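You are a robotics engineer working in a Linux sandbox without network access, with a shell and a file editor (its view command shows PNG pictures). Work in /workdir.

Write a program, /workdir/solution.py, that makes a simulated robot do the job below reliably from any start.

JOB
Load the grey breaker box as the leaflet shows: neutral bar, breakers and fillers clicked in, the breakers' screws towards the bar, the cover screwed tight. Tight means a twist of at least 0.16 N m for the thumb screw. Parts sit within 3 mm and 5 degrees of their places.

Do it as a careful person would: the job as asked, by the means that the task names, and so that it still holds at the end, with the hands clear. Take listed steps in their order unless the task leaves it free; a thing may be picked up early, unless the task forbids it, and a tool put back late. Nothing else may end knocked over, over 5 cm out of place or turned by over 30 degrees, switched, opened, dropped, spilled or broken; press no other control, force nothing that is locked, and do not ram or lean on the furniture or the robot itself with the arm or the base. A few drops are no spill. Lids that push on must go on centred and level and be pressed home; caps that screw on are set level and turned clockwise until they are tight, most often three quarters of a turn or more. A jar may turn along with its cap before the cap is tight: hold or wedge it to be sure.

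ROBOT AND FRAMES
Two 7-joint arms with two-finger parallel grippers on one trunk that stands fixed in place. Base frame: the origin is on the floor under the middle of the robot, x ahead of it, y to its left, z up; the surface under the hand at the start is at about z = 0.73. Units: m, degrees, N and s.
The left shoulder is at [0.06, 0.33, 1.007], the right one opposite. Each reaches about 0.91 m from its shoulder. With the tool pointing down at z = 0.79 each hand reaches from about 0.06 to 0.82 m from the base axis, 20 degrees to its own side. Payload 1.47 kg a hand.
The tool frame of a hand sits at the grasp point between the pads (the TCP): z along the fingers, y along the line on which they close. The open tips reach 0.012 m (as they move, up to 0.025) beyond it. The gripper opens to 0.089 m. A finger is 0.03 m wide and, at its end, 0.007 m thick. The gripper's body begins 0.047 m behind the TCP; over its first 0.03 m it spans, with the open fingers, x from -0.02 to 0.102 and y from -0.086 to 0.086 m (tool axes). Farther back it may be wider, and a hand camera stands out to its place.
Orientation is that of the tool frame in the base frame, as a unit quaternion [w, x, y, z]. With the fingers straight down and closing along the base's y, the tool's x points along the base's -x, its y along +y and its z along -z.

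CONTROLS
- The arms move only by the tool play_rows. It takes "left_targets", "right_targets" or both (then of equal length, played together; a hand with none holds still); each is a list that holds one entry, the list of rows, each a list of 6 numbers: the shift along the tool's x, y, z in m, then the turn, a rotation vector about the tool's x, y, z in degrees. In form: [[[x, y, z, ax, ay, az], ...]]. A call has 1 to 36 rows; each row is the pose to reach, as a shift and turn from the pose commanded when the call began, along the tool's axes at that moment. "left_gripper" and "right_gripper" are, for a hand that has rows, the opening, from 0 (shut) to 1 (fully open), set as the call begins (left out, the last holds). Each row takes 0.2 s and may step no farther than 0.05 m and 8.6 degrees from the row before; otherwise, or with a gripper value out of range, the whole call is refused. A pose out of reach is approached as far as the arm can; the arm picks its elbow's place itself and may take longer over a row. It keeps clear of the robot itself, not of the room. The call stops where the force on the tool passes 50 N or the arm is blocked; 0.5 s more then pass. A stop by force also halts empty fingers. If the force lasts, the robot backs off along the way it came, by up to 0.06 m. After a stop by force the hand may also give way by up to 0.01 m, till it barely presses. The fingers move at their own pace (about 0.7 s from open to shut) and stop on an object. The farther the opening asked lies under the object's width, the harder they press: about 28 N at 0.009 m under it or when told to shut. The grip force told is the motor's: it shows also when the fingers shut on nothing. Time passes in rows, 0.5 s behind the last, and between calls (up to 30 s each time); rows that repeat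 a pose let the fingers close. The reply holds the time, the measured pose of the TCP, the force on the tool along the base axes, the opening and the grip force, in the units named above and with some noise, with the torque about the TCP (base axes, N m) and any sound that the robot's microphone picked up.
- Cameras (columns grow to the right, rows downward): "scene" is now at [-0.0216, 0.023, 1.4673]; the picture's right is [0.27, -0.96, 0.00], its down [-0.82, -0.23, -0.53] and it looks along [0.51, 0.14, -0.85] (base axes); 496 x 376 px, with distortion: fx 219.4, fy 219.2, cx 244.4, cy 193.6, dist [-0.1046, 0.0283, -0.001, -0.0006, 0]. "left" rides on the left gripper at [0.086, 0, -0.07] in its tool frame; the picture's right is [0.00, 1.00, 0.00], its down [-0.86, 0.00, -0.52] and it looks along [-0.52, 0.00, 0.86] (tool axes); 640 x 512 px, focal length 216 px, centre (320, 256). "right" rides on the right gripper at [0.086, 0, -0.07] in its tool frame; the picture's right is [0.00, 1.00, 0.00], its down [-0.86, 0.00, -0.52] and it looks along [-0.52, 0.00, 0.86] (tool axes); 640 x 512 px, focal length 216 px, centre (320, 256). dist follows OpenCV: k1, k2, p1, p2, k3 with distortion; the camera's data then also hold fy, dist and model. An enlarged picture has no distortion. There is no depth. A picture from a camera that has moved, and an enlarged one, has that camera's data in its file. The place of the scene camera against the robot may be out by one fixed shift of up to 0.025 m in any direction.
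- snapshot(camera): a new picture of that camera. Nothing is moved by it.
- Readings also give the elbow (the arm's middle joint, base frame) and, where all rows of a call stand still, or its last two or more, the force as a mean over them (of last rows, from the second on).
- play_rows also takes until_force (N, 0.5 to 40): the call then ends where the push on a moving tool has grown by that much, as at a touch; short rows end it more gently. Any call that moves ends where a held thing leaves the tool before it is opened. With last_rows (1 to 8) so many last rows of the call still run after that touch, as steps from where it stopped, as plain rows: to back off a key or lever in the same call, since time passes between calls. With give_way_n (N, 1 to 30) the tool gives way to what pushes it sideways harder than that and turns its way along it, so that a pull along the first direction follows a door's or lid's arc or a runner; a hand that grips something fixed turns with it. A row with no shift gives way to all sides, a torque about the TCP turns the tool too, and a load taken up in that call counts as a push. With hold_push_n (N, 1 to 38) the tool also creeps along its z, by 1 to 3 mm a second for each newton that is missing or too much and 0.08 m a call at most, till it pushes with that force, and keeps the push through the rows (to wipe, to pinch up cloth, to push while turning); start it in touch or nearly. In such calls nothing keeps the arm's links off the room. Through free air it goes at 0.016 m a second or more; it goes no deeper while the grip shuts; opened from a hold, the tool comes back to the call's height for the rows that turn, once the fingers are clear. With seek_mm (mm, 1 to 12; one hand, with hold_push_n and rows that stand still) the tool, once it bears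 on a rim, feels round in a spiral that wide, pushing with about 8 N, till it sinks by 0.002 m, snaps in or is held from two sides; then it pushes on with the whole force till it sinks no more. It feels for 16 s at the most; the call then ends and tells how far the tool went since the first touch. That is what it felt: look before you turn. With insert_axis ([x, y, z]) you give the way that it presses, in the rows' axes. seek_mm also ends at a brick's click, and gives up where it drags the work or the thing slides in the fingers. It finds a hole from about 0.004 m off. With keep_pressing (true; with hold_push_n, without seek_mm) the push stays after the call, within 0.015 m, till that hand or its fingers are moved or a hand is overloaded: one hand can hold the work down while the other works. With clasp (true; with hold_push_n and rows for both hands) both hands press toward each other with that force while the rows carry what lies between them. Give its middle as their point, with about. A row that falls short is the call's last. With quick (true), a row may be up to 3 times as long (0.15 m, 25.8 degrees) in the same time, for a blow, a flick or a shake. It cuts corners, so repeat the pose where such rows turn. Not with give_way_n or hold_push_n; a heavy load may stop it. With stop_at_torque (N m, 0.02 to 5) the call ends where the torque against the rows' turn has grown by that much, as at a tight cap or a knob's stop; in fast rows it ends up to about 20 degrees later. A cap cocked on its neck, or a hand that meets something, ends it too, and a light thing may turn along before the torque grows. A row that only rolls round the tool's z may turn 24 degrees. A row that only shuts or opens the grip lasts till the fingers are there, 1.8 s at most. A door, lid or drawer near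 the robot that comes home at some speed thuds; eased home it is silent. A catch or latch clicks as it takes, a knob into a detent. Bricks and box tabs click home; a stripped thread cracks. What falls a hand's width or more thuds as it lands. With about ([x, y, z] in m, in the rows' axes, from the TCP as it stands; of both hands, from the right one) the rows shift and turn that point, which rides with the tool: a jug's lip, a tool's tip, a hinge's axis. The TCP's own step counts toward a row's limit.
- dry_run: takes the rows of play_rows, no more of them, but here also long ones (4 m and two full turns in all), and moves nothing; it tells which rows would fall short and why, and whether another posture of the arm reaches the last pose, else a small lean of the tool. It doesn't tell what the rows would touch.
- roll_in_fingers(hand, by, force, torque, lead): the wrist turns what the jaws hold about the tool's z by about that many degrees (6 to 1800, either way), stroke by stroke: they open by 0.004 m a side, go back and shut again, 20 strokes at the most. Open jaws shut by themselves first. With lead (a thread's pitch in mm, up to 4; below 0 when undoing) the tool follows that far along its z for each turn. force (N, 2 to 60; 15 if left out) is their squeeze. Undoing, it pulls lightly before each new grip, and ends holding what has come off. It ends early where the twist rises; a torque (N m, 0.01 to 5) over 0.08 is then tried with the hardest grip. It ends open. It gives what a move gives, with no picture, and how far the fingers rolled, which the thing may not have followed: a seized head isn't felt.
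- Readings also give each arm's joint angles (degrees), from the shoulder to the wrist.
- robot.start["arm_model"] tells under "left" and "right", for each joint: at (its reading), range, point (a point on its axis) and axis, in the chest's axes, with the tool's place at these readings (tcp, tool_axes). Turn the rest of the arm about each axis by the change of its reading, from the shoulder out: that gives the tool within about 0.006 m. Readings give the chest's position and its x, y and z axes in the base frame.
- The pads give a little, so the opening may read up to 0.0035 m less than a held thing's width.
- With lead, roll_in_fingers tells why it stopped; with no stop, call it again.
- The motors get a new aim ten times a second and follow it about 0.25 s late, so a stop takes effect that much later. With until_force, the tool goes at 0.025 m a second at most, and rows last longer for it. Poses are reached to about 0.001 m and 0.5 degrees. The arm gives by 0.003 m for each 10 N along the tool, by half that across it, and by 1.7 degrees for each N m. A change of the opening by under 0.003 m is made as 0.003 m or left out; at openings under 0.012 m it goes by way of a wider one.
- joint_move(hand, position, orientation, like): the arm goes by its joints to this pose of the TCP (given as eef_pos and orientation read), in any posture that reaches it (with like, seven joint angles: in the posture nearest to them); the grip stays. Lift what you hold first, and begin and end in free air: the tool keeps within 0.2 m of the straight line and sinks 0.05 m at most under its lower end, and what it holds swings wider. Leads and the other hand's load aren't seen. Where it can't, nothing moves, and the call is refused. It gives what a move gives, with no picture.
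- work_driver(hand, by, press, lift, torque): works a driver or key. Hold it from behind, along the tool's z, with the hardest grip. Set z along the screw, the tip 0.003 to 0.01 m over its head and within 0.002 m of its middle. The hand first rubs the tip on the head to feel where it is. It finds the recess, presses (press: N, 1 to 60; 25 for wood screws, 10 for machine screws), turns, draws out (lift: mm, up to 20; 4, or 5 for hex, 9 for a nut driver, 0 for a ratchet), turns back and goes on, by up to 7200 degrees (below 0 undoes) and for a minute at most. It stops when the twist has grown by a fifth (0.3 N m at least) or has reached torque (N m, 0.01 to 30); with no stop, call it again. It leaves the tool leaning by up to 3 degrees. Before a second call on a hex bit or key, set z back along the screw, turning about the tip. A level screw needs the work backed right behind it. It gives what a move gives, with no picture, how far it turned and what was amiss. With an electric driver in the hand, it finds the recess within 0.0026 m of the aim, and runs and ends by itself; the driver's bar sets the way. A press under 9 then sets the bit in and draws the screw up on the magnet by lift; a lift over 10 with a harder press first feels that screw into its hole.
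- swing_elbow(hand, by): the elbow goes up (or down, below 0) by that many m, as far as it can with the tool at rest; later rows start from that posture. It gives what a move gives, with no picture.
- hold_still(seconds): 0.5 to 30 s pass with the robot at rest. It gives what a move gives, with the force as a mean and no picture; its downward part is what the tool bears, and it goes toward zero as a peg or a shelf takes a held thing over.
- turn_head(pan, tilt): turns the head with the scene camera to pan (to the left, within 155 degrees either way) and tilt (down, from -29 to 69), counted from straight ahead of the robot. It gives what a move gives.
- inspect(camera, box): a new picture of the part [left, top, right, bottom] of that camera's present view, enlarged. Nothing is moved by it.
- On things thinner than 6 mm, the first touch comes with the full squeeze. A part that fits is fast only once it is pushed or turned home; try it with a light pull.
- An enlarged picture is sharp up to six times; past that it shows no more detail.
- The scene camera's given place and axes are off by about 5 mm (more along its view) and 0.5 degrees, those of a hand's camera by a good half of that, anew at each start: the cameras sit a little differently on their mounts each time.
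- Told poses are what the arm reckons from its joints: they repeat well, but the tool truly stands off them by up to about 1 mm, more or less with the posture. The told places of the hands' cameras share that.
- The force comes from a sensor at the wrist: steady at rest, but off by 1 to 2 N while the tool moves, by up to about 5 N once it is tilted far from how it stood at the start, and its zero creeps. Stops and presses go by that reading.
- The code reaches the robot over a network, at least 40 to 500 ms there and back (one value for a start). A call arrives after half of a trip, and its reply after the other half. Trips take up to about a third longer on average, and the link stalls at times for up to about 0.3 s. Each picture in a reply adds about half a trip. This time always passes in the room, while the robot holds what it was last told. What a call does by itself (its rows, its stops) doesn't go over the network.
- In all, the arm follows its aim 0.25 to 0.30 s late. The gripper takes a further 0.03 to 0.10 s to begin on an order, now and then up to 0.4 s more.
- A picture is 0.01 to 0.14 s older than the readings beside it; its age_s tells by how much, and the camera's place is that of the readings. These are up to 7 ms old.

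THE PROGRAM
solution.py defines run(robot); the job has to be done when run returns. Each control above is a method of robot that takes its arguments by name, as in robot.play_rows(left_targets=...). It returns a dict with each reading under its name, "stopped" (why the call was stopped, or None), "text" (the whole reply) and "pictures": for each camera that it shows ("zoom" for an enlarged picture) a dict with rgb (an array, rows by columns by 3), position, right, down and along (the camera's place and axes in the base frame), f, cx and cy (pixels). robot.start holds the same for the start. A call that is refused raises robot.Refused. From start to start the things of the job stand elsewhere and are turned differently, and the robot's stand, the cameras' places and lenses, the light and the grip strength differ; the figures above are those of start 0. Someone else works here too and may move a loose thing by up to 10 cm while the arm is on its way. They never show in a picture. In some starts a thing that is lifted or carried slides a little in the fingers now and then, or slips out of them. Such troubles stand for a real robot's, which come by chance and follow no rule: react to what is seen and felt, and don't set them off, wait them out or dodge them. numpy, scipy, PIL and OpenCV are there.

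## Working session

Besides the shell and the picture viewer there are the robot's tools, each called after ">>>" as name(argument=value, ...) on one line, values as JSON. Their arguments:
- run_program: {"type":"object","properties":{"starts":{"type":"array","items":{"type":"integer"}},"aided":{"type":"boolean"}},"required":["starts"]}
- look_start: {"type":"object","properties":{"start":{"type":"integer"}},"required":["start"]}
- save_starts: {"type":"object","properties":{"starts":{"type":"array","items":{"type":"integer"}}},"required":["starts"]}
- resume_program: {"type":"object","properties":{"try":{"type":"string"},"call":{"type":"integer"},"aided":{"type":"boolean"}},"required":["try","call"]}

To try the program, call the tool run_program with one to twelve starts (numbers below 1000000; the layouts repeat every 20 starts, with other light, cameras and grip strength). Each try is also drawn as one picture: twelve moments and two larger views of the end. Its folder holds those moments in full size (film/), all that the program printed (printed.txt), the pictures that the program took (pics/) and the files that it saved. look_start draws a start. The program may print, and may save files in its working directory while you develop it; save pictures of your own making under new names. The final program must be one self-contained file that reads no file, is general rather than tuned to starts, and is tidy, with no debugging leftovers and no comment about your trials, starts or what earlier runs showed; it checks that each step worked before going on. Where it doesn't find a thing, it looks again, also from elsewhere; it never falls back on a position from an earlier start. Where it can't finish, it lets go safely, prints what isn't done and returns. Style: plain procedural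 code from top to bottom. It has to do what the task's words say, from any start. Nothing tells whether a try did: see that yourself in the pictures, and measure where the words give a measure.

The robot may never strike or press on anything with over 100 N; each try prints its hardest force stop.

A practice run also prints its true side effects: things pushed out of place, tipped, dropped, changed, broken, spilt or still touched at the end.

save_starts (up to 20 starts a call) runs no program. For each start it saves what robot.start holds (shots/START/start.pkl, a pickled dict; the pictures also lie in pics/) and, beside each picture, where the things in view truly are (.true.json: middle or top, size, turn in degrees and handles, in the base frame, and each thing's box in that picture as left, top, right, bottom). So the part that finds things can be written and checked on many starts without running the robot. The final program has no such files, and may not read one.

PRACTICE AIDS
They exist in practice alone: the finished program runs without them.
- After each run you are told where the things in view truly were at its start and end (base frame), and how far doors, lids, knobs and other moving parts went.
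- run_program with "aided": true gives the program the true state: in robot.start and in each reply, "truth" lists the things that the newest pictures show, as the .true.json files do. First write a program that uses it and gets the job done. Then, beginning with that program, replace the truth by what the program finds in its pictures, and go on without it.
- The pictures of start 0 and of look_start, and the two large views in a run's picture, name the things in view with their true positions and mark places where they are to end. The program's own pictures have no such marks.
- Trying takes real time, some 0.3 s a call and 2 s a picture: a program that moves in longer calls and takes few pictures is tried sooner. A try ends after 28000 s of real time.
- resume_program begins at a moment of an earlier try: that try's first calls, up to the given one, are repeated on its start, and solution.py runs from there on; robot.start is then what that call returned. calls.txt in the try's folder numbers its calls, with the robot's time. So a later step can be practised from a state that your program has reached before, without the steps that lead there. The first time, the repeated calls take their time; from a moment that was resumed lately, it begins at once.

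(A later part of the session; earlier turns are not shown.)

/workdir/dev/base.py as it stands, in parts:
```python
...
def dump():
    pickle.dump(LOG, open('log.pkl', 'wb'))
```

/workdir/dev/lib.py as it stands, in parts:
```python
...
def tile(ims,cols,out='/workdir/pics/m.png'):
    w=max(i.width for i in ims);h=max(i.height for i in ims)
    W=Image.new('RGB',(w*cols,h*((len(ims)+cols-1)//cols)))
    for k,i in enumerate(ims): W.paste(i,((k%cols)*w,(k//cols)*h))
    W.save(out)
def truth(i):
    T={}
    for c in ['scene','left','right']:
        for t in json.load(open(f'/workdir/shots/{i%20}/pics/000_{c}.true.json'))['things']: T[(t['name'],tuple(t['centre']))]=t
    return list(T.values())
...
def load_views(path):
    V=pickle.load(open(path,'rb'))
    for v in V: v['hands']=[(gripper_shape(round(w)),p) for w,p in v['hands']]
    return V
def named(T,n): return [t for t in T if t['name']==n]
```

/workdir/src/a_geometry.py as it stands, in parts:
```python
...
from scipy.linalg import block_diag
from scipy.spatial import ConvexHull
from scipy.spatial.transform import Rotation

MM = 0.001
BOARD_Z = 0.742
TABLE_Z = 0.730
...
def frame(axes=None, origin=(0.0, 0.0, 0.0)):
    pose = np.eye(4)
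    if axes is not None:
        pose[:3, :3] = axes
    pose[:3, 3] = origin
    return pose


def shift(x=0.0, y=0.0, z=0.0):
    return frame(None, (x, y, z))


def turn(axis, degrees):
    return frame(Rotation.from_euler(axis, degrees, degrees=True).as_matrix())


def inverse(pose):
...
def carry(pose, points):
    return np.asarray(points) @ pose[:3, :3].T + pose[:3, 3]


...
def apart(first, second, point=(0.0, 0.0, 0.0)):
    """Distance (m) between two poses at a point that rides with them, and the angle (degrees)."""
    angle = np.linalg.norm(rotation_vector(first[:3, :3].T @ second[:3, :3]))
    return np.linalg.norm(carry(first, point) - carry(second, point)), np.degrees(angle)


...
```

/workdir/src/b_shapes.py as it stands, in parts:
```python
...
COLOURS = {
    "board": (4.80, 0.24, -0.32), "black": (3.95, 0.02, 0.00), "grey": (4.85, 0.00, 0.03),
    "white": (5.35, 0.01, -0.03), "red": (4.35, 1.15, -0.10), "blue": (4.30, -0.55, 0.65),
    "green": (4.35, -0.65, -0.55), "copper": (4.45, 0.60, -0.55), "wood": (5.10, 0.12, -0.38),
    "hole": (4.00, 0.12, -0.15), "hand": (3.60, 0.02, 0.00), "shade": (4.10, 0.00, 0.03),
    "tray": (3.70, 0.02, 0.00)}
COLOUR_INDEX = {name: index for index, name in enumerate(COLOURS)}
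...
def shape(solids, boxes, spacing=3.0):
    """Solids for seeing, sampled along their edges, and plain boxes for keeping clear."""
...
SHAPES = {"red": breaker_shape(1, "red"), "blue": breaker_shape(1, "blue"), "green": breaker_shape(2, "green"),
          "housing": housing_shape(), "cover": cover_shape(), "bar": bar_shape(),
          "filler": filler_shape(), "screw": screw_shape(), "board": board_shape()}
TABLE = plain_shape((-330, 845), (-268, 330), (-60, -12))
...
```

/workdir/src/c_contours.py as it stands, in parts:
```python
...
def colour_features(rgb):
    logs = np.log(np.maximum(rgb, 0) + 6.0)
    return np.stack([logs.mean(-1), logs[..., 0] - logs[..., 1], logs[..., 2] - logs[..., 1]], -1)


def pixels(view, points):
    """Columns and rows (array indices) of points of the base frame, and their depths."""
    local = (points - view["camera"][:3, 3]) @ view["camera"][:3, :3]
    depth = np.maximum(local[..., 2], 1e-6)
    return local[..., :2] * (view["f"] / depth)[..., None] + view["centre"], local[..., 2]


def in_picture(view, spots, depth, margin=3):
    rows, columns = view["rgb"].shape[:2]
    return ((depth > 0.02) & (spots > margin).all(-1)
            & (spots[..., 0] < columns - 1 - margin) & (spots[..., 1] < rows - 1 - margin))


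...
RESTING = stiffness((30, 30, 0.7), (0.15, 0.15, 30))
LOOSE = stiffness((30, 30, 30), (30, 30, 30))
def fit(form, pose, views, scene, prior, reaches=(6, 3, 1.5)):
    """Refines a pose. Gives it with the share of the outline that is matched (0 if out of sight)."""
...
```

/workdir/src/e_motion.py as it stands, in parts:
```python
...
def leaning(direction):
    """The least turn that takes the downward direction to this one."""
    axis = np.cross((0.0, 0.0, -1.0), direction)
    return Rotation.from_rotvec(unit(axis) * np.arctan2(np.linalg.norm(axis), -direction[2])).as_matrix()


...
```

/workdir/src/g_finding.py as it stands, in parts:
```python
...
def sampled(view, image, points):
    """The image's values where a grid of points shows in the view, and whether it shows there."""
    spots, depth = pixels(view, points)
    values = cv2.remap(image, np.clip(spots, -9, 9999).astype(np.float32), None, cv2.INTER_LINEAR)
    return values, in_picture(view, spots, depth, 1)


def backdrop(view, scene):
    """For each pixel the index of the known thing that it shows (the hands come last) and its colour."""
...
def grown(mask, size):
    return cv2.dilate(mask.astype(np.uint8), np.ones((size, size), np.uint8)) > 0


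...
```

View /workdir/pics/m.png

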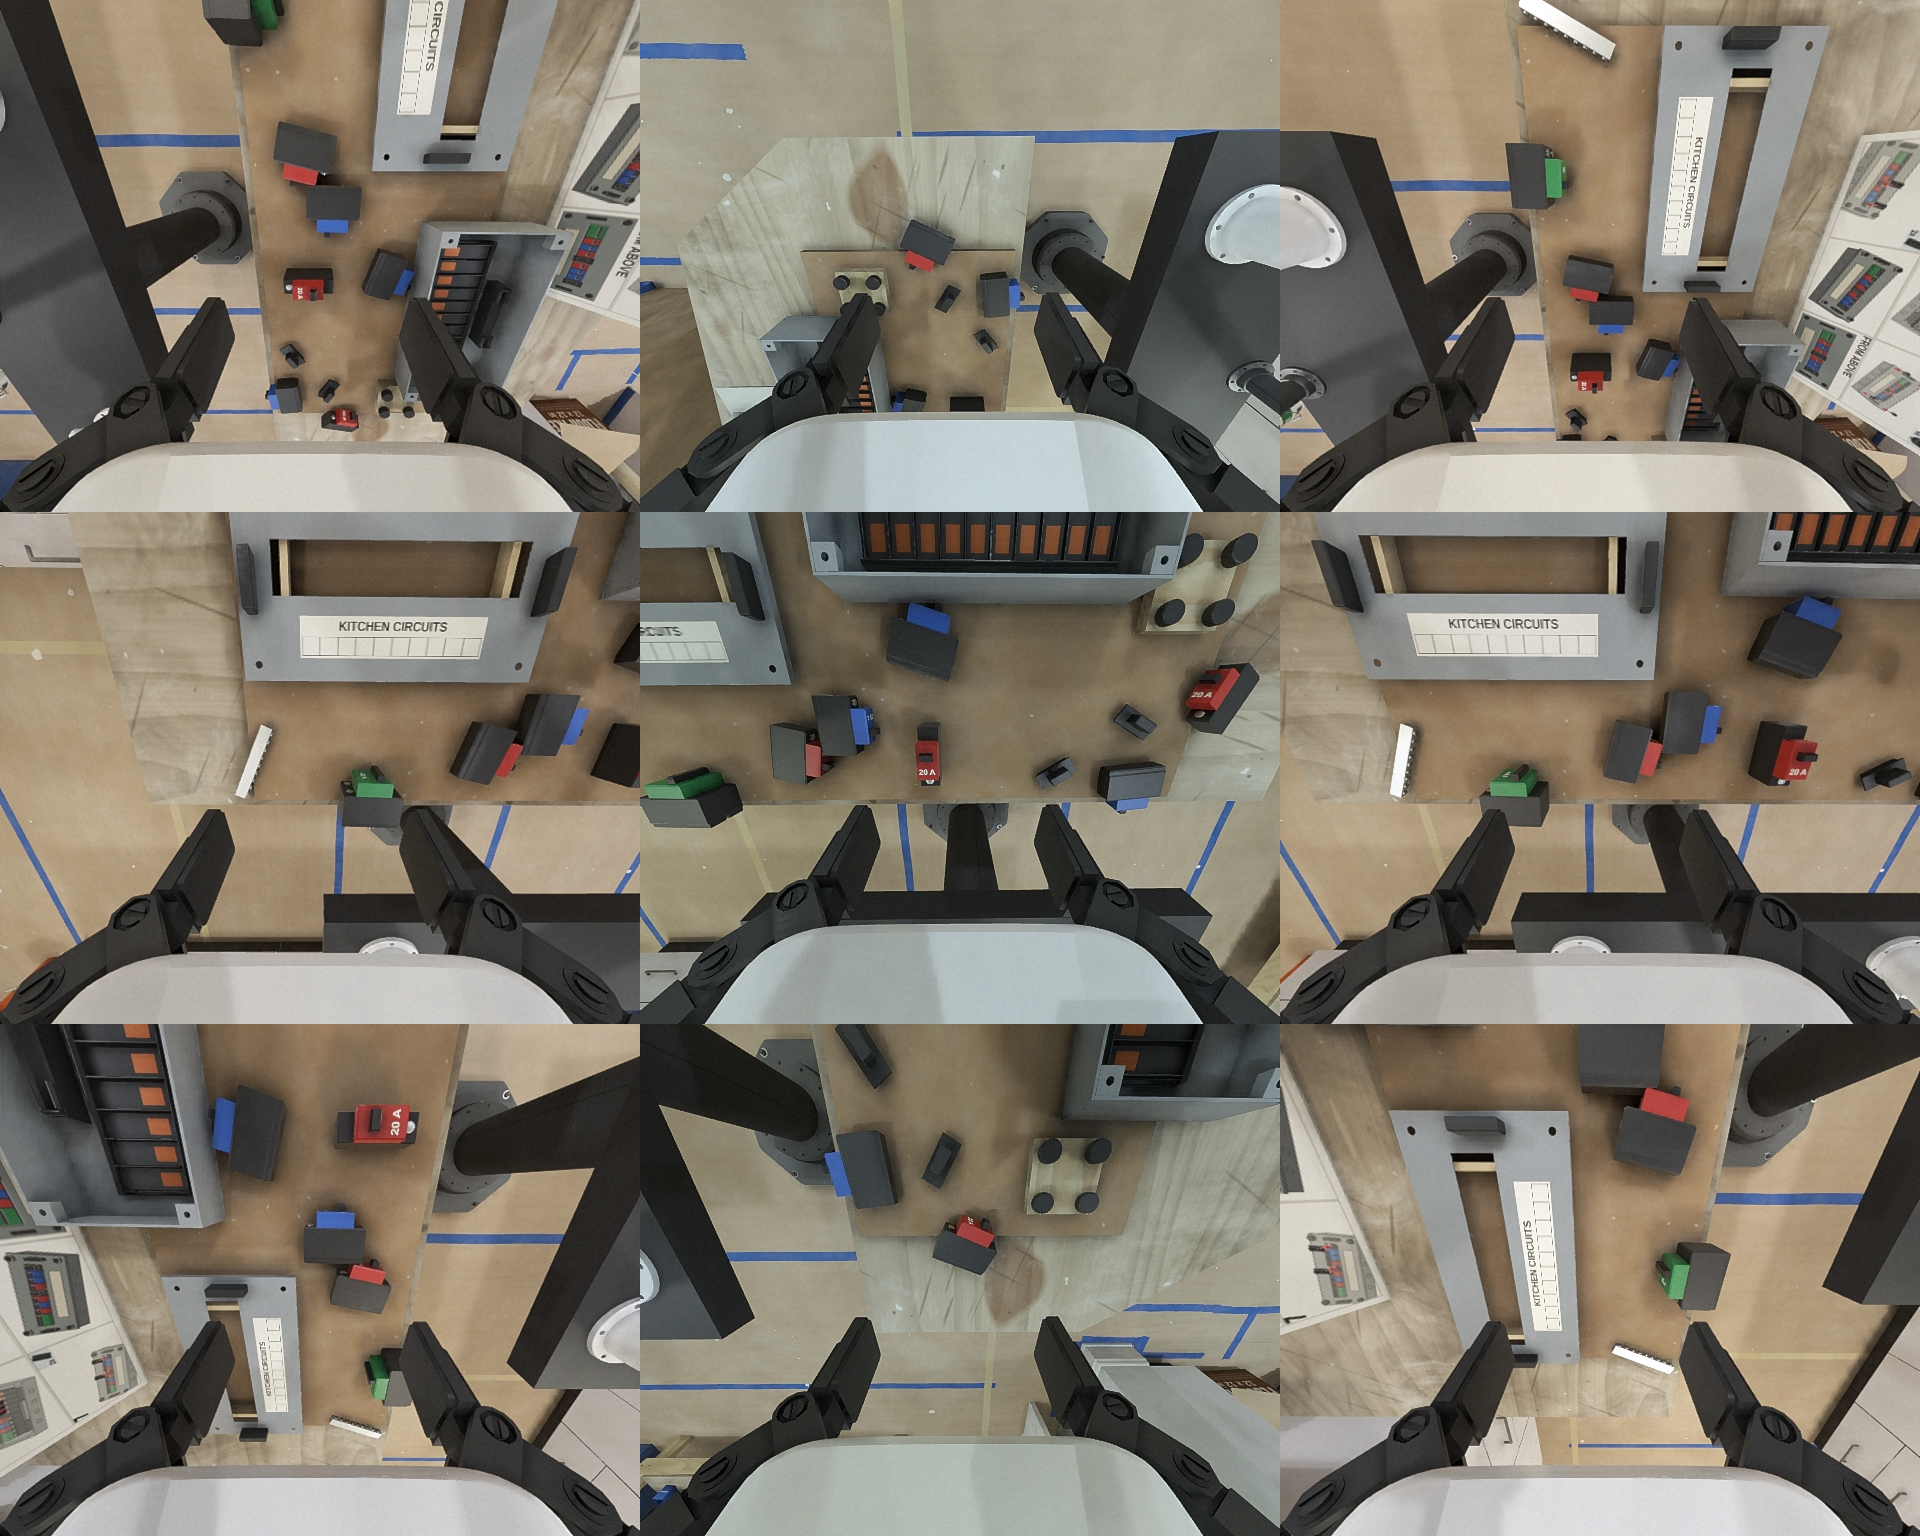

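```bash
cd /workdir && cat >> src/g_finding.py <<'E'


CLASSES = ("black", "white", "red", "blue", "green")
VOXEL = 0.004
VOXEL_CORNER = np.array([-0.29, -0.33, -0.010])
VOXEL_COUNTS = (272, 116, 25)


def ramp(values, low, high):
    return np.clip((values - low) / (high - low), 0, 1)


def likeness(view, scene):
    """How much each pixel looks like each class, and whether it is clear of known things.

    The scene begins with the board, whose colour is the measure for the others.
    """
    things, colours = backdrop(view, scene)
    features = colour_features(cv2.blur(view["rgb"], (2, 2)).astype(np.float32))
    bare = colours == COLOUR_INDEX["board"]
    if bare.mean() < 0.03:
        return None
    light, red, blue = np.moveaxis(features + COLOURS["board"] - np.median(features[bare], 0), 2, 0)
    vivid = [ramp(red + blue, 0.25, 0.55) * ramp(red, 0.4, 0.6), ramp(blue - red, 0.25, 0.55) * ramp(blue, 0.1, 0.3),
             ramp(-red - blue, 0.35, 0.6) * ramp(-red, 0.05, 0.2)]
    plain = ramp(red - blue, 0.42, 0.28) * (1 - np.max(vivid, 0))
    black = np.maximum(plain * ramp(light, 4.8, 4.6), ramp(light, 3.9, 3.6) * (1 - np.max(vivid, 0)))
    clear = ~grown(things > 0, 5)
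    return np.dstack([black, plain * ramp(light, 4.9, 5.15), *vivid, np.ones(light.shape)]).astype(np.float32) * clear[..., None]
E
cat > dev/t5.py <<'E'
exec(open('/workdir/dev/lib.py').read())
ims=[]
for s,i in [(22,7),(25,7),(30,9),(31,8),(32,7),(34,12),(39,7),(31,13)]:
    V=load_views(f'runs/013_start{s}/log.pkl'); M,(H,C)=pickle.load(open(f'runs/013_start{s}/cal.pkl','rb'))
    v=V[i]; v['camera']=v['told']@M[v['hand']]
    B=shift(z=-.014)@C
    L=likeness(v,[(SHAPES['board'],B),(SHAPES['housing'],H),(SHAPES['cover'],C)])
    cols=np.array([[0,0,0],[255,255,255],[255,0,0],[0,0,255],[0,255,0]],float)
    im=L[...,:5]@cols+(L[...,5]-L[...,:5].sum(2)).clip(0,1)[...,None]*np.array([160,130,90])+(1-L[...,5:])*np.array([90,140,140])
    ims+=[Image.fromarray(v['rgb']).resize((480,384)),Image.fromarray(im.clip(0,255).astype(np.uint8)).resize((480,384))]
tile(ims,4)
E
python dev/t5.py
```

```text
(no output)
```

View /workdir/pics/m.png

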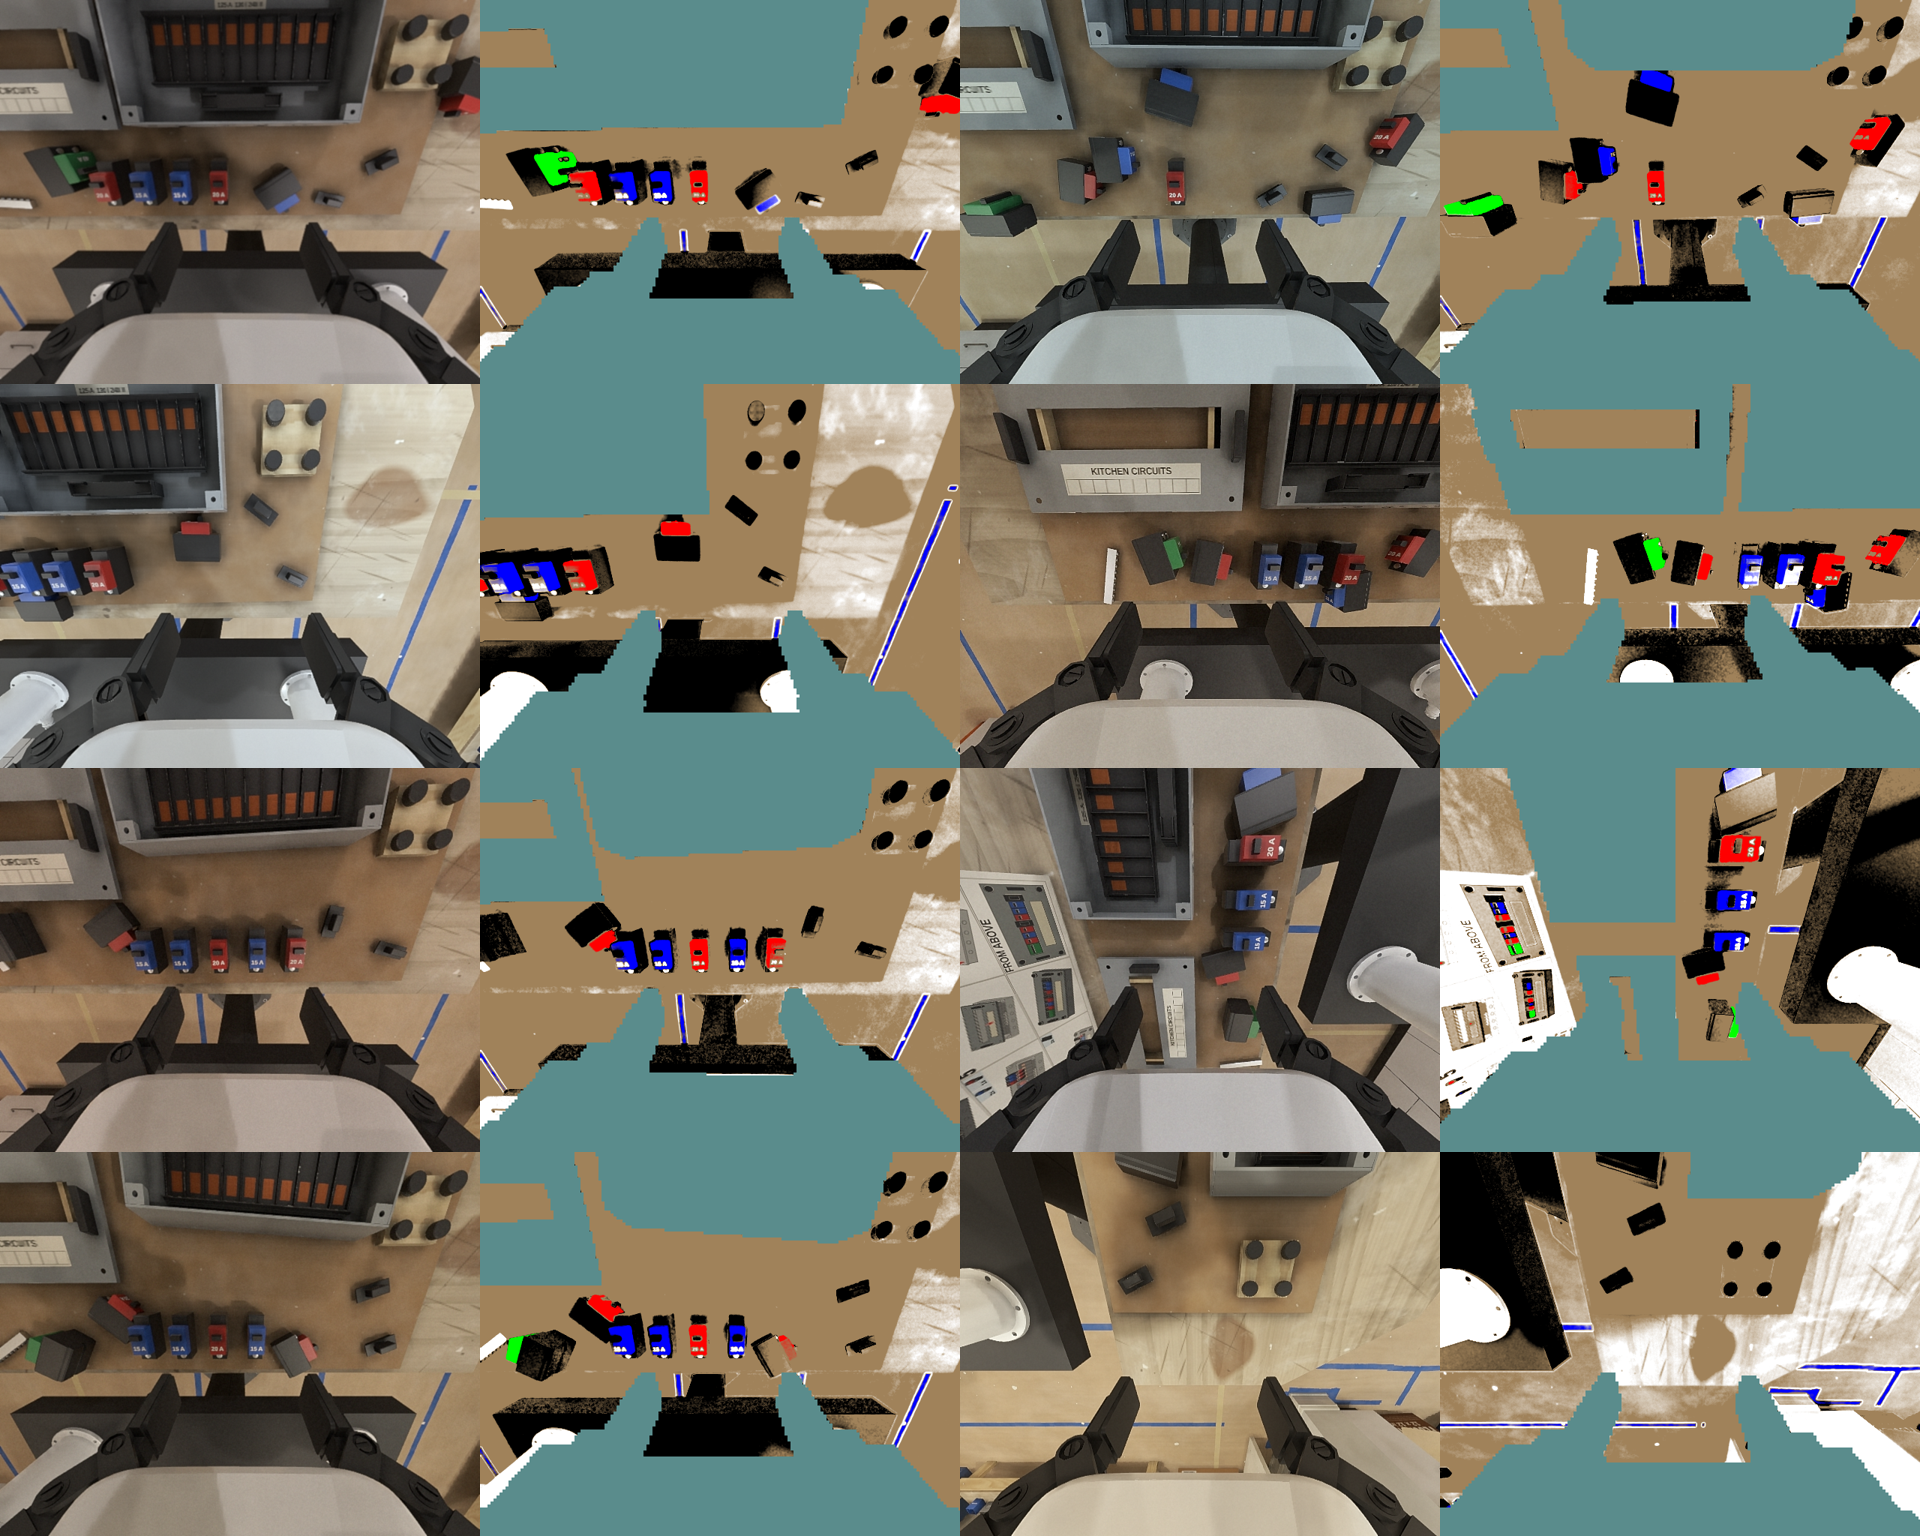

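```bash
cd /workdir && cat > dev/t6.py <<'E'
exec(open('/workdir/dev/lib.py').read())
for s in (22,25,30,31,32,34,39):
    V=load_views(f'runs/013_start{s}/log.pkl'); M,(H,C)=pickle.load(open(f'runs/013_start{s}/cal.pkl','rb'))
    B=shift(z=-.014)@C; bar=np.array(named(truth(s),'neutral bar')[0]['centre'])
    a=[];b=[]
    for v in V:
        v['camera']=v['told']@M[v['hand']]
        th,co=backdrop(v,[(SHAPES['board'],B),(TABLE,B),(SHAPES['housing'],H),(SHAPES['cover'],C)])
        f=colour_features(cv2.blur(v['rgb'],(2,2)).astype(np.float32)); f+=COLOURS['board']-np.median(f[co==0],0)
        uv,d=pixels(v,bar)
        if in_picture(v,uv,d) and th[int(uv[1]),int(uv[0])]<=1: a.append(f[int(uv[1]+.5),int(uv[0]+.5)])
        if (th==1).sum()>2000: b.append(np.percentile(f[th==1][:,0],[50,85]))
    a=np.array(a); print(s,a[:,0].round(2),(a[:,1]-a[:,2]).mean().round(2),'table',np.array(b).mean(0).round(2),np.array(b).max(0).round(2))
E
python dev/t6.py
```

```text
22 [5.44 5.58 5.7  5.68 5.92 5.77 5.72 5.89 5.35] 0.14 table [5.27 5.42] [5.47 5.68]
25 [5.53 5.29 5.66 5.76 5.56 5.72 5.5 ] 0.16 table [5.17 5.3 ] [5.29 5.41]
30 [5.62 5.38 5.78 5.78 5.53 5.81 5.55] 0.14 table [5.26 5.4 ] [5.46 5.67]
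31 [5.34 5.74 5.62 5.69 5.7  5.93 5.82 5.8  5.87 5.45] 0.11 table [5.29 5.43] [5.47 5.65]
32 [5.39 5.66 5.63 5.86 4.83 4.7  5.89 5.44] 0.15 table [5.24 5.39] [5.41 5.62]
34 [5.72 5.45 5.74 5.99 5.74 5.95 5.5 ] 0.16 table [5.29 5.46] [5.61 5.78]
39 [5.56 5.38 5.87 5.63 5.53 5.54 5.84 5.69 5.62 5.76 5.32] 0.16 table [5.23 5.37] [5.47 5.54]
```

```bash
cd /workdir && python - <<'E'
s=open('src/g_finding.py').read()
s=s[:s.index('CLASSES = (')]
s+='''CLASSES = ("black", "white", "red", "blue", "green", "any")
MAIN_CLASS = {"red": "red", "blue": "blue", "green": "green", "bar": "white", "filler": "black", "screw": "black"}
VOXEL = 0.004
VOXEL_CORNER = np.array([-0.30, -0.34, -0.010])
VOXEL_COUNTS = (276, 120, 26)
RACK_TIP = 0.007


def ramp(values, low, high):
    return np.clip((values - low) / (high - low), 0, 1)


def likeness(view, scene):
    """How much each pixel looks like each class, and (last) whether it is clear of known things.

    The scene begins with the board, whose colour is the measure for the others.
    """
    things, colours = backdrop(view, scene)
    features = colour_features(cv2.blur(view["rgb"], (2, 2)).astype(np.float32))
    bare = colours == COLOUR_INDEX["board"]
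    if bare.mean() < 0.03:
        return np.zeros((*bare.shape, 7), np.float32)
    light, red, blue = np.moveaxis(features + COLOURS["board"] - np.median(features[bare], 0), 2, 0)
    vivid = [ramp(red + blue, 0.2, 0.45) * ramp(red, 0.3, 0.5), ramp(blue - red, 0.2, 0.5) * ramp(blue, 0.05, 0.25),
             ramp(-red - blue, 0.3, 0.55) * ramp(-red, 0.05, 0.2)]
    plain = (1 - np.max(vivid, 0)) * np.maximum(ramp(red - blue, 0.42, 0.28), ramp(light, 3.9, 3.6))
    maps = [plain * ramp(light, 5.1, 4.9), plain * ramp(light, 5.3, 5.6), *vivid]
    maps += [np.minimum(sum(maps), 1), np.ones(light.shape)]
    return (np.dstack(maps) * ~grown(things > 0, 5)[..., None]).astype(np.float32)


def voxel_points(indices):
    return VOXEL_CORNER + VOXEL * np.asarray(indices)


def vote(views, scene):
    """For each voxel over the board, the share of the views in which it looks like each class."""
    points = carry(scene[0][1], voxel_points(np.moveaxis(np.indices(VOXEL_COUNTS), 0, -1)))
    points = points.reshape(VOXEL_COUNTS[0], -1, 3).astype(np.float32)
    total = np.zeros((*points.shape[:2], 7), np.float32)
    for view in views:
        values, shows = sampled(view, likeness(view, scene), points)
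        nearness = 0.06 / (((points - view["camera"][:3, 3].astype(np.float32)) ** 2).sum(2) + 0.02)
        total += values * (shows * nearness)[..., None]
    return np.moveaxis(total[..., :6] / (total[..., 6:] + 0.15), 2, 0).reshape(6, *VOXEL_COUNTS).copy()


def depth_in(form, points):
    """How far the points lie outside each of the shape's solids (below 0: inside)."""
    return (np.tensordot(points, form["planes"][..., :3], (1, 2)) + form["planes"][..., 3]).max(2)


@functools.cache
def resting_poses(kind):
    """The ways in which the thing can lie on the plane z = 0, with its middle over the origin."""
    form = SHAPES[kind]
    weights = form["box halves"].prod(1)
    centre = weights @ form["box middles"] / weights.sum()
    limits = np.stack([form["box middles"] - form["box halves"], form["box middles"] + form["box halves"]])
    corners = np.vstack([limits[list(pick), :, [0, 1, 2]].T for pick in np.ndindex(2, 2, 2)])
    poses = [shift(z=RACK_TIP)] if kind == "screw" else []
    for plane in np.unique(np.round(ConvexHull(corners).equations, 5) + 0.0, axis=0):
        axes = leaning(plane[:3]).T if plane[2] < 0.999 else np.diag([1.0, -1.0, -1.0])
        flat = (corners - centre) @ axes.T
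        foot = flat[flat[:, 2] < flat[:, 2].min() + 0.1 * MM, :2]
        if ConvexHull(foot).equations[:, 2].max() < -1.0 * MM:
            middle = axes @ form["middle"]
            poses.append(frame(axes, (-middle[0], -middle[1], -(corners @ axes[2]).min())))
    return poses


@functools.cache
def stencil(kind):
    """Points in and round the thing, the class to read at each and its weight in the score."""
    form = SHAPES[kind]
    points = form["middle"] + np.random.default_rng(0).uniform(-1.2, 1.2, (60000, 3)) * form["radius"]
    depths = depth_in(form, points)
    colours, depths = form["colours"][depths.argmin(1)], depths.min(1)
    groups = [(points[(depths < -MM) & (colours == COLOUR_INDEX[name])][:70], CLASSES.index(name), 0.5)
              for name in {MAIN_CLASS[kind], "white" if kind == "bar" else "black"}]
    groups += [(points[depths < -MM][:100], 5, 1.5 - 0.5 * len(groups)),
               (points[(depths > 3 * MM) & (depths < 8 * MM)][:160], 5, -1.0)]
    return (np.vstack([spots for spots, _, _ in groups]),
            np.concatenate([np.full(len(spots), index) for spots, index, _ in groups]),
            np.concatenate([np.full(len(spots), weight / len(spots)) for spots, _, weight in groups]))


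def best_lies(kind, votes, voxel):
    """The scores and poses (board frame) of the best lie near a voxel, for each way of resting."""
    points, classes, weights = stencil(kind)
    reach = int(SHAPES[kind]["radius"] / VOXEL * 0.7) + 2
    offsets = np.array([(x, y, 0) for x in range(-reach, reach + 1) for y in range(-reach, reach + 1)])
    strides = np.array(votes.strides) // votes.itemsize
    lies = []
    for resting in resting_poses(kind):
        poses = [shift(*voxel_points(voxel)[:2]) @ turn("z", yaw) @ resting for yaw in range(0, 360, 10)]
        cells = np.round((np.array([carry(pose, points) for pose in poses]) - VOXEL_CORNER) / VOXEL).astype(int)
        above = cells[0, :, 2] >= 3
        balanced = np.where(weights < 0, weights * above / above[weights < 0].mean(), weights)
        flat = cells @ strides[1:] + classes * strides[0]
        scores = votes.take(flat[:, None] + (offsets @ strides[1:])[:, None], mode="clip") @ balanced
        yaw, offset = np.unravel_index(scores.argmax(), scores.shape)
        lies.append((scores.max(), shift(*VOXEL * offsets[offset]) @ poses[yaw]))
    return sorted(lies, key=lambda lie: -lie[0])
'''
open('src/g_finding.py','w').write(s)
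E
cat > dev/t7.py <<'E'
exec(open('/workdir/dev/lib.py').read())
for k in MAIN_CLASS: print(k,[(p[2,:3].round(2).tolist(),round(p[2,3]*1000,1)) for p in resting_poses(k)])
ims=[]
for s in map(int,sys.argv[1:]):
    V=load_views(f'runs/013_start{s}/log.pkl'); M,(H,C)=pickle.load(open(f'runs/013_start{s}/cal.pkl','rb'))
    for v in V: v['camera']=v['told']@M[v['hand']]
    B=shift(z=-.014)@C; t0=time.time()
    W=vote(V,[(SHAPES['board'],B),(SHAPES['housing'],H),(SHAPES['cover'],C)]); print(time.time()-t0)
    np.save(f'/tmp/votes{s}.npy',W)
    cols=np.array([[90,90,90],[255,255,255],[255,0,0],[0,0,255],[0,255,0]],float)
    for z in (4,8,16):
        im=np.moveaxis(W[:5,:,:,z],0,-1)@cols*1.5*W[5,:,:,z,None]
        ims.append(Image.fromarray(im.clip(0,255).astype(np.uint8).transpose(1,0,2)[::-1]).resize((276*2,240),Image.NEAREST))
tile(ims,3)
E
python dev/t7.py 22 25 30 32 34
```

```text
red [([1.0, 0.0, 0.0], np.float64(12.4)), ([0.0, 1.0, 0.0], np.float64(37.5)), ([0.0, 0.76, -0.65], np.float64(57.7)), ([0.0, 0.35, -0.94], np.float64(66.9)), ([0.0, 0.0, 1.0], np.float64(-0.0)), ([0.0, -0.76, -0.65], np.float64(57.7)), ([0.0, -1.0, 0.0], np.float64(37.5)), ([-1.0, -0.0, 0.0], np.float64(12.4))]
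blue [([1.0, 0.0, 0.0], np.float64(12.4)), ([0.0, 1.0, 0.0], np.float64(37.5)), ([0.0, 0.76, -0.65], np.float64(57.7)), ([0.0, 0.35, -0.94], np.float64(66.9)), ([0.0, 0.0, 1.0], np.float64(-0.0)), ([0.0, -0.76, -0.65], np.float64(57.7)), ([0.0, -1.0, 0.0], np.float64(37.5)), ([-1.0, -0.0, 0.0], np.float64(12.4))]
green [([1.0, 0.0, 0.0], np.float64(25.1)), ([0.0, 1.0, 0.0], np.float64(37.5)), ([0.0, 0.76, -0.65], np.float64(57.7)), ([0.0, 0.35, -0.94], np.float64(66.9)), ([0.0, 0.0, 1.0], np.float64(-0.0)), ([0.0, -0.76, -0.65], np.float64(57.7)), ([0.0, -1.0, 0.0], np.float64(37.5)), ([-1.0, -0.0, 0.0], np.float64(25.1))]
bar [([1.0, 0.0, 0.0], np.float64(55.0)), ([0.0, 1.0, 0.0], np.float64(5.0)), ([0.0, 0.0, 1.0], np.float64(-0.0)), ([0.0, 0.0, -1.0], np.float64(16.0)), ([0.0, -1.0, 0.0], np.float64(5.0)), ([-1.0, -0.0, 0.0], np.float64(55.0))]
filler [([0.95, 0.0, -0.31], np.float64(15.0)), ([0.0, 0.75, -0.66], np.float64(27.5)), ([0.0, 0.0, 1.0], np.float64(-0.0)), ([0.0, 0.0, -1.0], np.float64(27.0)), ([0.0, -0.75, -0.66], np.float64(27.5)), ([-0.95, -0.0, -0.31], np.float64(15.0))]
screw [([0.0, 0.0, 1.0], np.float64(7.0)), ([1.0, 0.0, 0.0], np.float64(11.5)), ([0.84, 0.0, 0.55], np.float64(2.5)), ([0.0, 1.0, 0.0], np.float64(11.5)), ([0.0, 0.84, 0.55], np.float64(2.5)), ([0.0, 0.0, 1.0], np.float64(-0.0)), ([0.0, 0.0, -1.0], np.float64(25.0)), ([0.0, -0.84, 0.55], np.float64(2.5)), ([0.0, -1.0, 0.0], np.float64(11.5)), ([-0.84, -0.0, 0.55], np.float64(2.5)), ([-1.0, -0.0, 0.0], np.float64(11.5))]
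2.855010509490967
2.7259681224823
2.7965035438537598
2.793449640274048
2.7830920219421387
```

View /workdir/pics/m.png

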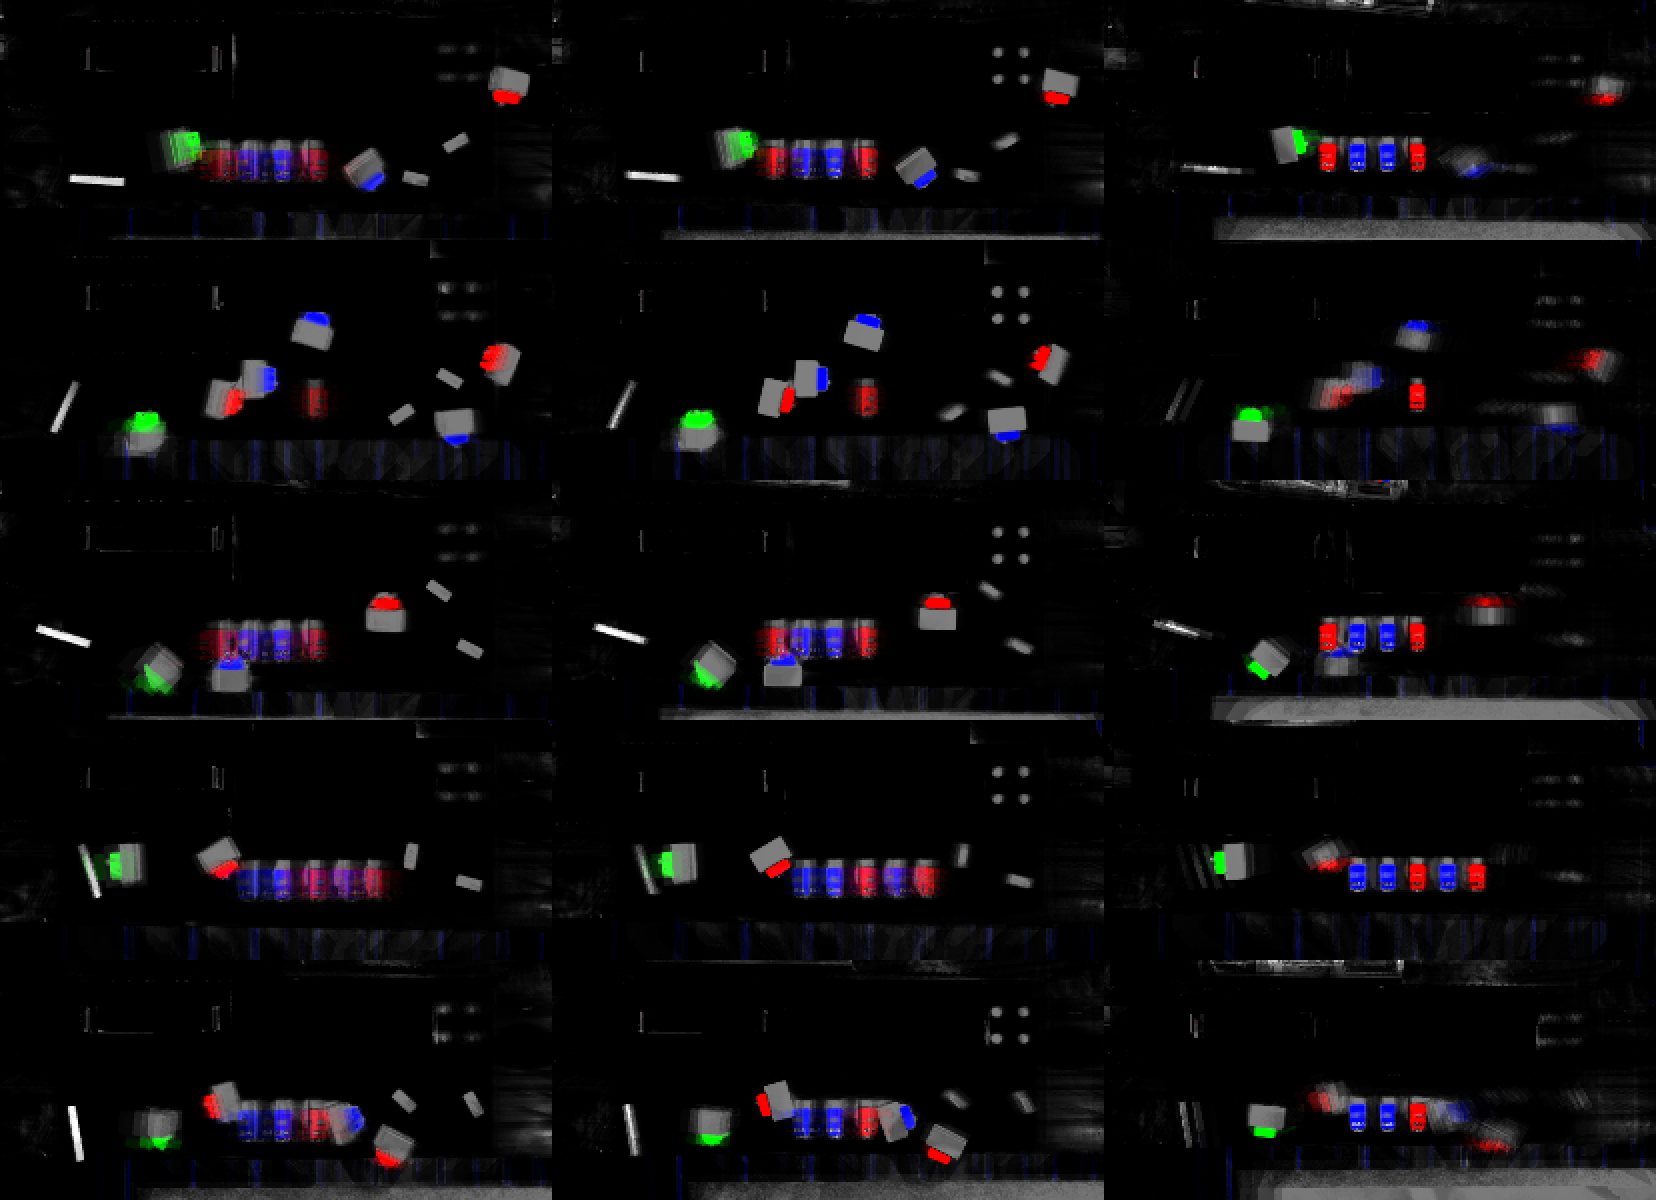

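```bash
cd /workdir && python - <<'E'
s=open('src/g_finding.py').read()
a=s.index('@functools.cache\ndef resting_poses'); b=s.index('@functools.cache\ndef stencil')
s=s[:a]+'''@functools.cache
def resting_poses(kind):
    """The ways in which the thing can rest on the plane z = 0, with its middle over the origin."""
    form, poses = SHAPES[kind], []
    for axis, degrees in RESTING_TURNS.get(kind, RESTING_TURNS["breaker"]):
        pose = turn(axis, degrees) @ shift(*-form["middle"])
        poses.append(shift(z=-carry(pose, form["corners"])[:, 2].min()) @ pose)
    return [shift(z=RACK_TIP)] + poses if kind == "screw" else poses


'''+s[b:]
s=s.replace('''RACK_TIP = 0.007
''','''RACK_TIP = 0.007
RESTING_TURNS = {"breaker": [("x", 0), ("y", 90), ("y", -90), ("x", 90), ("x", -90), ("x", 130), ("x", -130)],
                 "bar": [("x", 0), ("x", 90), ("x", 180)], "screw": [("x", 180), ("x", 90)],
                 "filler": [("x", 0), ("x", 180), ("x", 131), ("y", 108)]}
''')
s=s.replace('VOXEL_CORNER = np.array([-0.30, -0.34, -0.010])\nVOXEL_COUNTS = (276, 120, 26)','VOXEL_CORNER = np.array([-0.30, -0.32, -0.010])\nVOXEL_COUNTS = (276, 116, 26)')
s+='''

def peaks(heat, count):
    found = []
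    for _ in range(count):
        found.append(np.unravel_index(heat.argmax(), heat.shape))
        x, y, _ = found[-1]
        heat[max(x - 8, 0):x + 9, max(y - 8, 0):y + 9] = 0
    return found


def fit_resting(form, poses, views, scene):
    """The best fit from these resting poses; a leaning one where that is clearly better."""
    pose, match = max((fit(form, pose, views, scene, RESTING) for pose in poses), key=lambda found: found[1])
    leant, better = fit(form, pose, views, scene, LOOSE, (9, 7, 5, 4, 3, 2, 1.5))
    return (leant, better) if better > match + 0.06 and apart(leant, pose)[1] > 3 else (pose, match)


def find_loose(wanted, views, scene):
    """Looks for things of the wanted kinds beside those of the scene. Gives (kind, pose) for each one found."""
    votes, board, found = vote(views, scene), scene[0][1], []
    for kind in (kind for kind in MAIN_CLASS if kind in wanted):
        form, count = SHAPES[kind], wanted.count(kind)
        heat = votes[CLASSES.index(MAIN_CLASS[kind])] * votes[5] ** 3
        heat = gaussian_filter(heat, 1.2) - gaussian_filter(heat, (6, 6, 1.2))
        guesses = sorted((best_lies(kind, votes, voxel) for voxel in peaks(heat, count + 5)),
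                         key=lambda lies: -lies[0][0])
        for lies in guesses:
            if count == 0 or lies[0][0] < 0.5:
                break
            others = [(SHAPES[name], pose) for name, pose in found]
            poses = [board @ pose for score, pose in lies[:3] if score > lies[0][0] - 0.12]
            pose, match = fit_resting(form, poses, views, scene + others)
            DEBUG and print("   ", kind, [round(float(l[0]), 2) for l in lies], round(match, 2), (carry(pose, form["middle"]) * 1000).round(), pose[2, :3].round(2))
            if match > 0.35 and all(np.linalg.norm(carry(pose, form["middle"]) - carry(place, other["middle"])) > 0.02
                                    for other, place in others):
                found.append((kind, pose))
                count -= 1
                erase(votes, form, inverse(board) @ pose)
    return found


def erase(votes, form, pose):
    """Takes the votes out that a thing found explains."""
    low = np.round((carry(pose, form["middle"]) - VOXEL_CORNER) / VOXEL).astype(int) - 17
    cells = np.clip(np.indices((35, 35, 35)).reshape(3, -1).T + low, 0, np.array(VOXEL_COUNTS) - 1)
    inside = depth_in(form, carry(inverse(pose), voxel_points(cells))).min(1) < 4 * MM
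    votes[(slice(None), *cells[inside].T)] = 0
'''
s=s.replace('"bar": "white", "filler": "black", "screw": "black"}','"bar": "white", "screw": "black", "filler": "black"}').replace('{"red": "red", "blue": "blue", "green": "green",','{"green": "green", "red": "red", "blue": "blue",')
open('src/g_finding.py','w').write(s)
s=open('src/a_geometry.py').read()
s=s.replace('from scipy.spatial import ConvexHull','from scipy.ndimage import gaussian_filter\nfrom scipy.spatial import ConvexHull').replace('MM = 0.001\n','DEBUG = False\nMM = 0.001\n')
open('src/a_geometry.py','w').write(s)
E
cat >> dev/lib.py <<'E'
NAMES={'red':'twenty amp breaker','blue':'fifteen amp breaker','green':'double breaker','bar':'neutral bar','filler':'filler plate','screw':'thumb screw','housing':'breaker housing','cover':'breaker cover'}
KIT=['bar','green']+['red','blue']*3+['screw']*4+['filler']*2
def err(kind,pose,T):
    m=carry(pose,SHAPES[kind]['middle']); t=min(named(T,NAMES[kind]),key=lambda t:np.linalg.norm(t['centre']-m))
    return ((m-t['centre'])*1000).round(1),t['tilt'],round(np.degrees(np.arccos(np.clip(pose[2,2],-1,1)))),t['yaw']
E
cat > dev/t8.py <<'E'
exec(open('/workdir/dev/lib.py').read())
DEBUG=len(sys.argv)<4
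for s in map(int,sys.argv[1:]):
    V=load_views(f'runs/013_start{s}/log.pkl'); M,(H,C)=pickle.load(open(f'runs/013_start{s}/cal.pkl','rb'))
    for v in V: v['camera']=v['told']@M[v['hand']]
    B=shift(z=-.014)@C; t0=time.time(); T=truth(s)
    F=find_loose(KIT,V,[(SHAPES['board'],B),(SHAPES['housing'],H),(SHAPES['cover'],C)]); print(s,len(F),time.time()-t0)
    pickle.dump(F,open(f'runs/013_start{s}/found.pkl','wb'))
    for k,p in F:
        e=err(k,p,T)
        if abs(e[0]).max()>3 or abs(e[1]-e[2])>3: print('  BAD',k,*e)
E
python dev/t8.py 22 25
```

```text
    green [0.75, 0.71, 0.67, 0.63, 0.59, 0.54, 0.36] 0.68 [403. 309. 767.] [ 1. -0. -0.]
    red [0.99, 0.95, 0.67, 0.64, 0.64, 0.64, 0.41] 0.75 [ 519. -332.  750.] [0.98 0.18 0.06]
    red [0.99, 0.95, 0.67, 0.64, 0.64, 0.64, 0.41] 0.75 [ 519. -332.  750.] [0.98 0.17 0.06]
    red [0.6, 0.49, 0.49, 0.37, 0.36, 0.29, 0.28] 0.52 [380. 234. 779.] [ 0. -0.  1.]
    red [0.6, 0.49, 0.49, 0.37, 0.36, 0.29, 0.28] 0.49 [380. 234. 779.] [ 0. -0.  1.]
    red [0.57, 0.5, 0.47, 0.37, 0.36, 0.34, 0.3] 0.54 [382.  54. 779.] [ 0. -0.  1.]
    blue [0.73, 0.7, 0.53, 0.51, 0.45, 0.41, 0.38] 0.72 [353. -54. 755.] [ 1.  0. -0.]
    blue [0.53, 0.49, 0.48, 0.43, 0.4, 0.39, 0.39] 0.48 [381. 114. 779.] [ 0. -0.  1.]
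    blue [0.53, 0.49, 0.48, 0.43, 0.4, 0.39, 0.39] 0.49 [381. 114. 779.] [0. 0. 1.]
    blue [0.52, 0.45, 0.45, 0.4, 0.38, 0.37, 0.35] 0.51 [381. 174. 779.] [ 0. -0.  1.]
    bar [0.84, 0.82, 0.81] 0.84 [333. 485. 752.] [-0.13  0.14  0.98]
    screw [1.11, 0.72, 0.5] 0.85 [ 590. -208.  762.] [ 0. -0.  1.]
    screw [1.1, 1.05, 0.85] 0.28 [ 403. -214.  755.] [-0.  0. -1.]
    screw [1.1, 0.75, 0.5] 0.85 [ 538. -209.  762.] [ 0. -0.  1.]
    screw [1.09, 1.0, 0.88] 0.31 [ 347. -128.  754.] [ 0.  1. -0.]
    screw [1.05, 0.73, 0.56] 0.84 [ 590. -260.  762.] [0. 0. 1.]
    screw [1.05, 0.7, 0.49] 0.82 [ 538. -261.  762.] [0. 0. 1.]
    filler [1.13, 1.03, 1.02, 0.99] 0.8 [ 412. -230.  755.] [ 0. -0.  1.]
    filler [1.07, 1.05, 1.03, 1.0] 0.75 [ 341. -150.  755.] [ 0. -0.  1.]
22 14 17.48773980140686
  BAD bar [1.1 1.3 5.4] 90 11 86.0
    green [0.84, 0.79, 0.74, 0.68, 0.68, 0.66, 0.34] 0.79 [446. 405. 766.] [ 1.  0. -0.]
    red [0.9, 0.86, 0.62, 0.61, 0.61, 0.59, 0.39] 0.82 [ 574. -296.  752.] [ 0.96 -0.12  0.25]
    red [0.9, 0.86, 0.62, 0.61, 0.61, 0.59, 0.39] 0.81 [ 574. -296.  752.] [ 0.96 -0.12  0.24]
    red [0.83, 0.79, 0.6, 0.57, 0.56, 0.55, 0.51] 0.66 [499. 244. 754.] [ 1.  0. -0.]
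    red [0.83, 0.79, 0.6, 0.57, 0.55, 0.53, 0.39] 0.83 [500. 244. 754.] [1. 0. 0.]
    red [0.83, 0.79, 0.6, 0.57, 0.56, 0.55, 0.51] 0.83 [500. 244. 754.] [1. 0. 0.]
    red [0.83, 0.79, 0.6, 0.57, 0.56, 0.55, 0.51] 0.83 [500. 244. 754.] [1. 0. 0.]
    red [0.63, 0.57, 0.54, 0.41, 0.4, 0.3, 0.28] 0.7 [505.  69. 778.] [-0.  0.  1.]
    blue [0.93, 0.87, 0.68, 0.67, 0.55, 0.55, 0.53] 0.8 [638.  69. 754.] [ 1.  0. -0.]
    blue [0.88, 0.88, 0.61, 0.61, 0.57, 0.54, 0.43] 0.74 [540. 175. 754.] [ 1.  0. -0.]
    blue [0.88, 0.88, 0.61, 0.61, 0.57, 0.54, 0.43] 0.76 [540. 175. 753.] [1. 0. 0.]
    blue [0.77, 0.71, 0.48, 0.45, 0.41, 0.35, 0.35] 0.8 [ 444. -215.  754.] [ 1. -0.  0.]
    bar [0.68, 0.68, 0.63] 0.54 [485. 564. 750.] [ 0.14  0.27 -0.95]
    screw [1.18, 0.84, 0.58] 0.88 [ 659. -194.  760.] [-0.  0.  1.]
    screw [1.15, 1.03, 0.86] 0.91 [ 711. -194.  760.] [-0.  0.  1.]
    screw [1.14, 0.82, 0.63] 0.91 [ 711. -246.  760.] [-0.  0.  1.]
    screw [1.14, 0.8, 0.57] 0.92 [ 659. -246.  760.] [-0.  0.  1.]
    filler [1.14, 1.07, 1.01, 0.98] 0.9 [ 541. -202.  753.] [-0. -0.  1.]
    filler [1.13, 1.0, 1.0, 0.99] 0.85 [ 469. -106.  754.] [ 0. -0.  1.]
25 14 15.532550811767578
  BAD bar [-0.8 -0.9  3. ] 90 162 -25.0
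```

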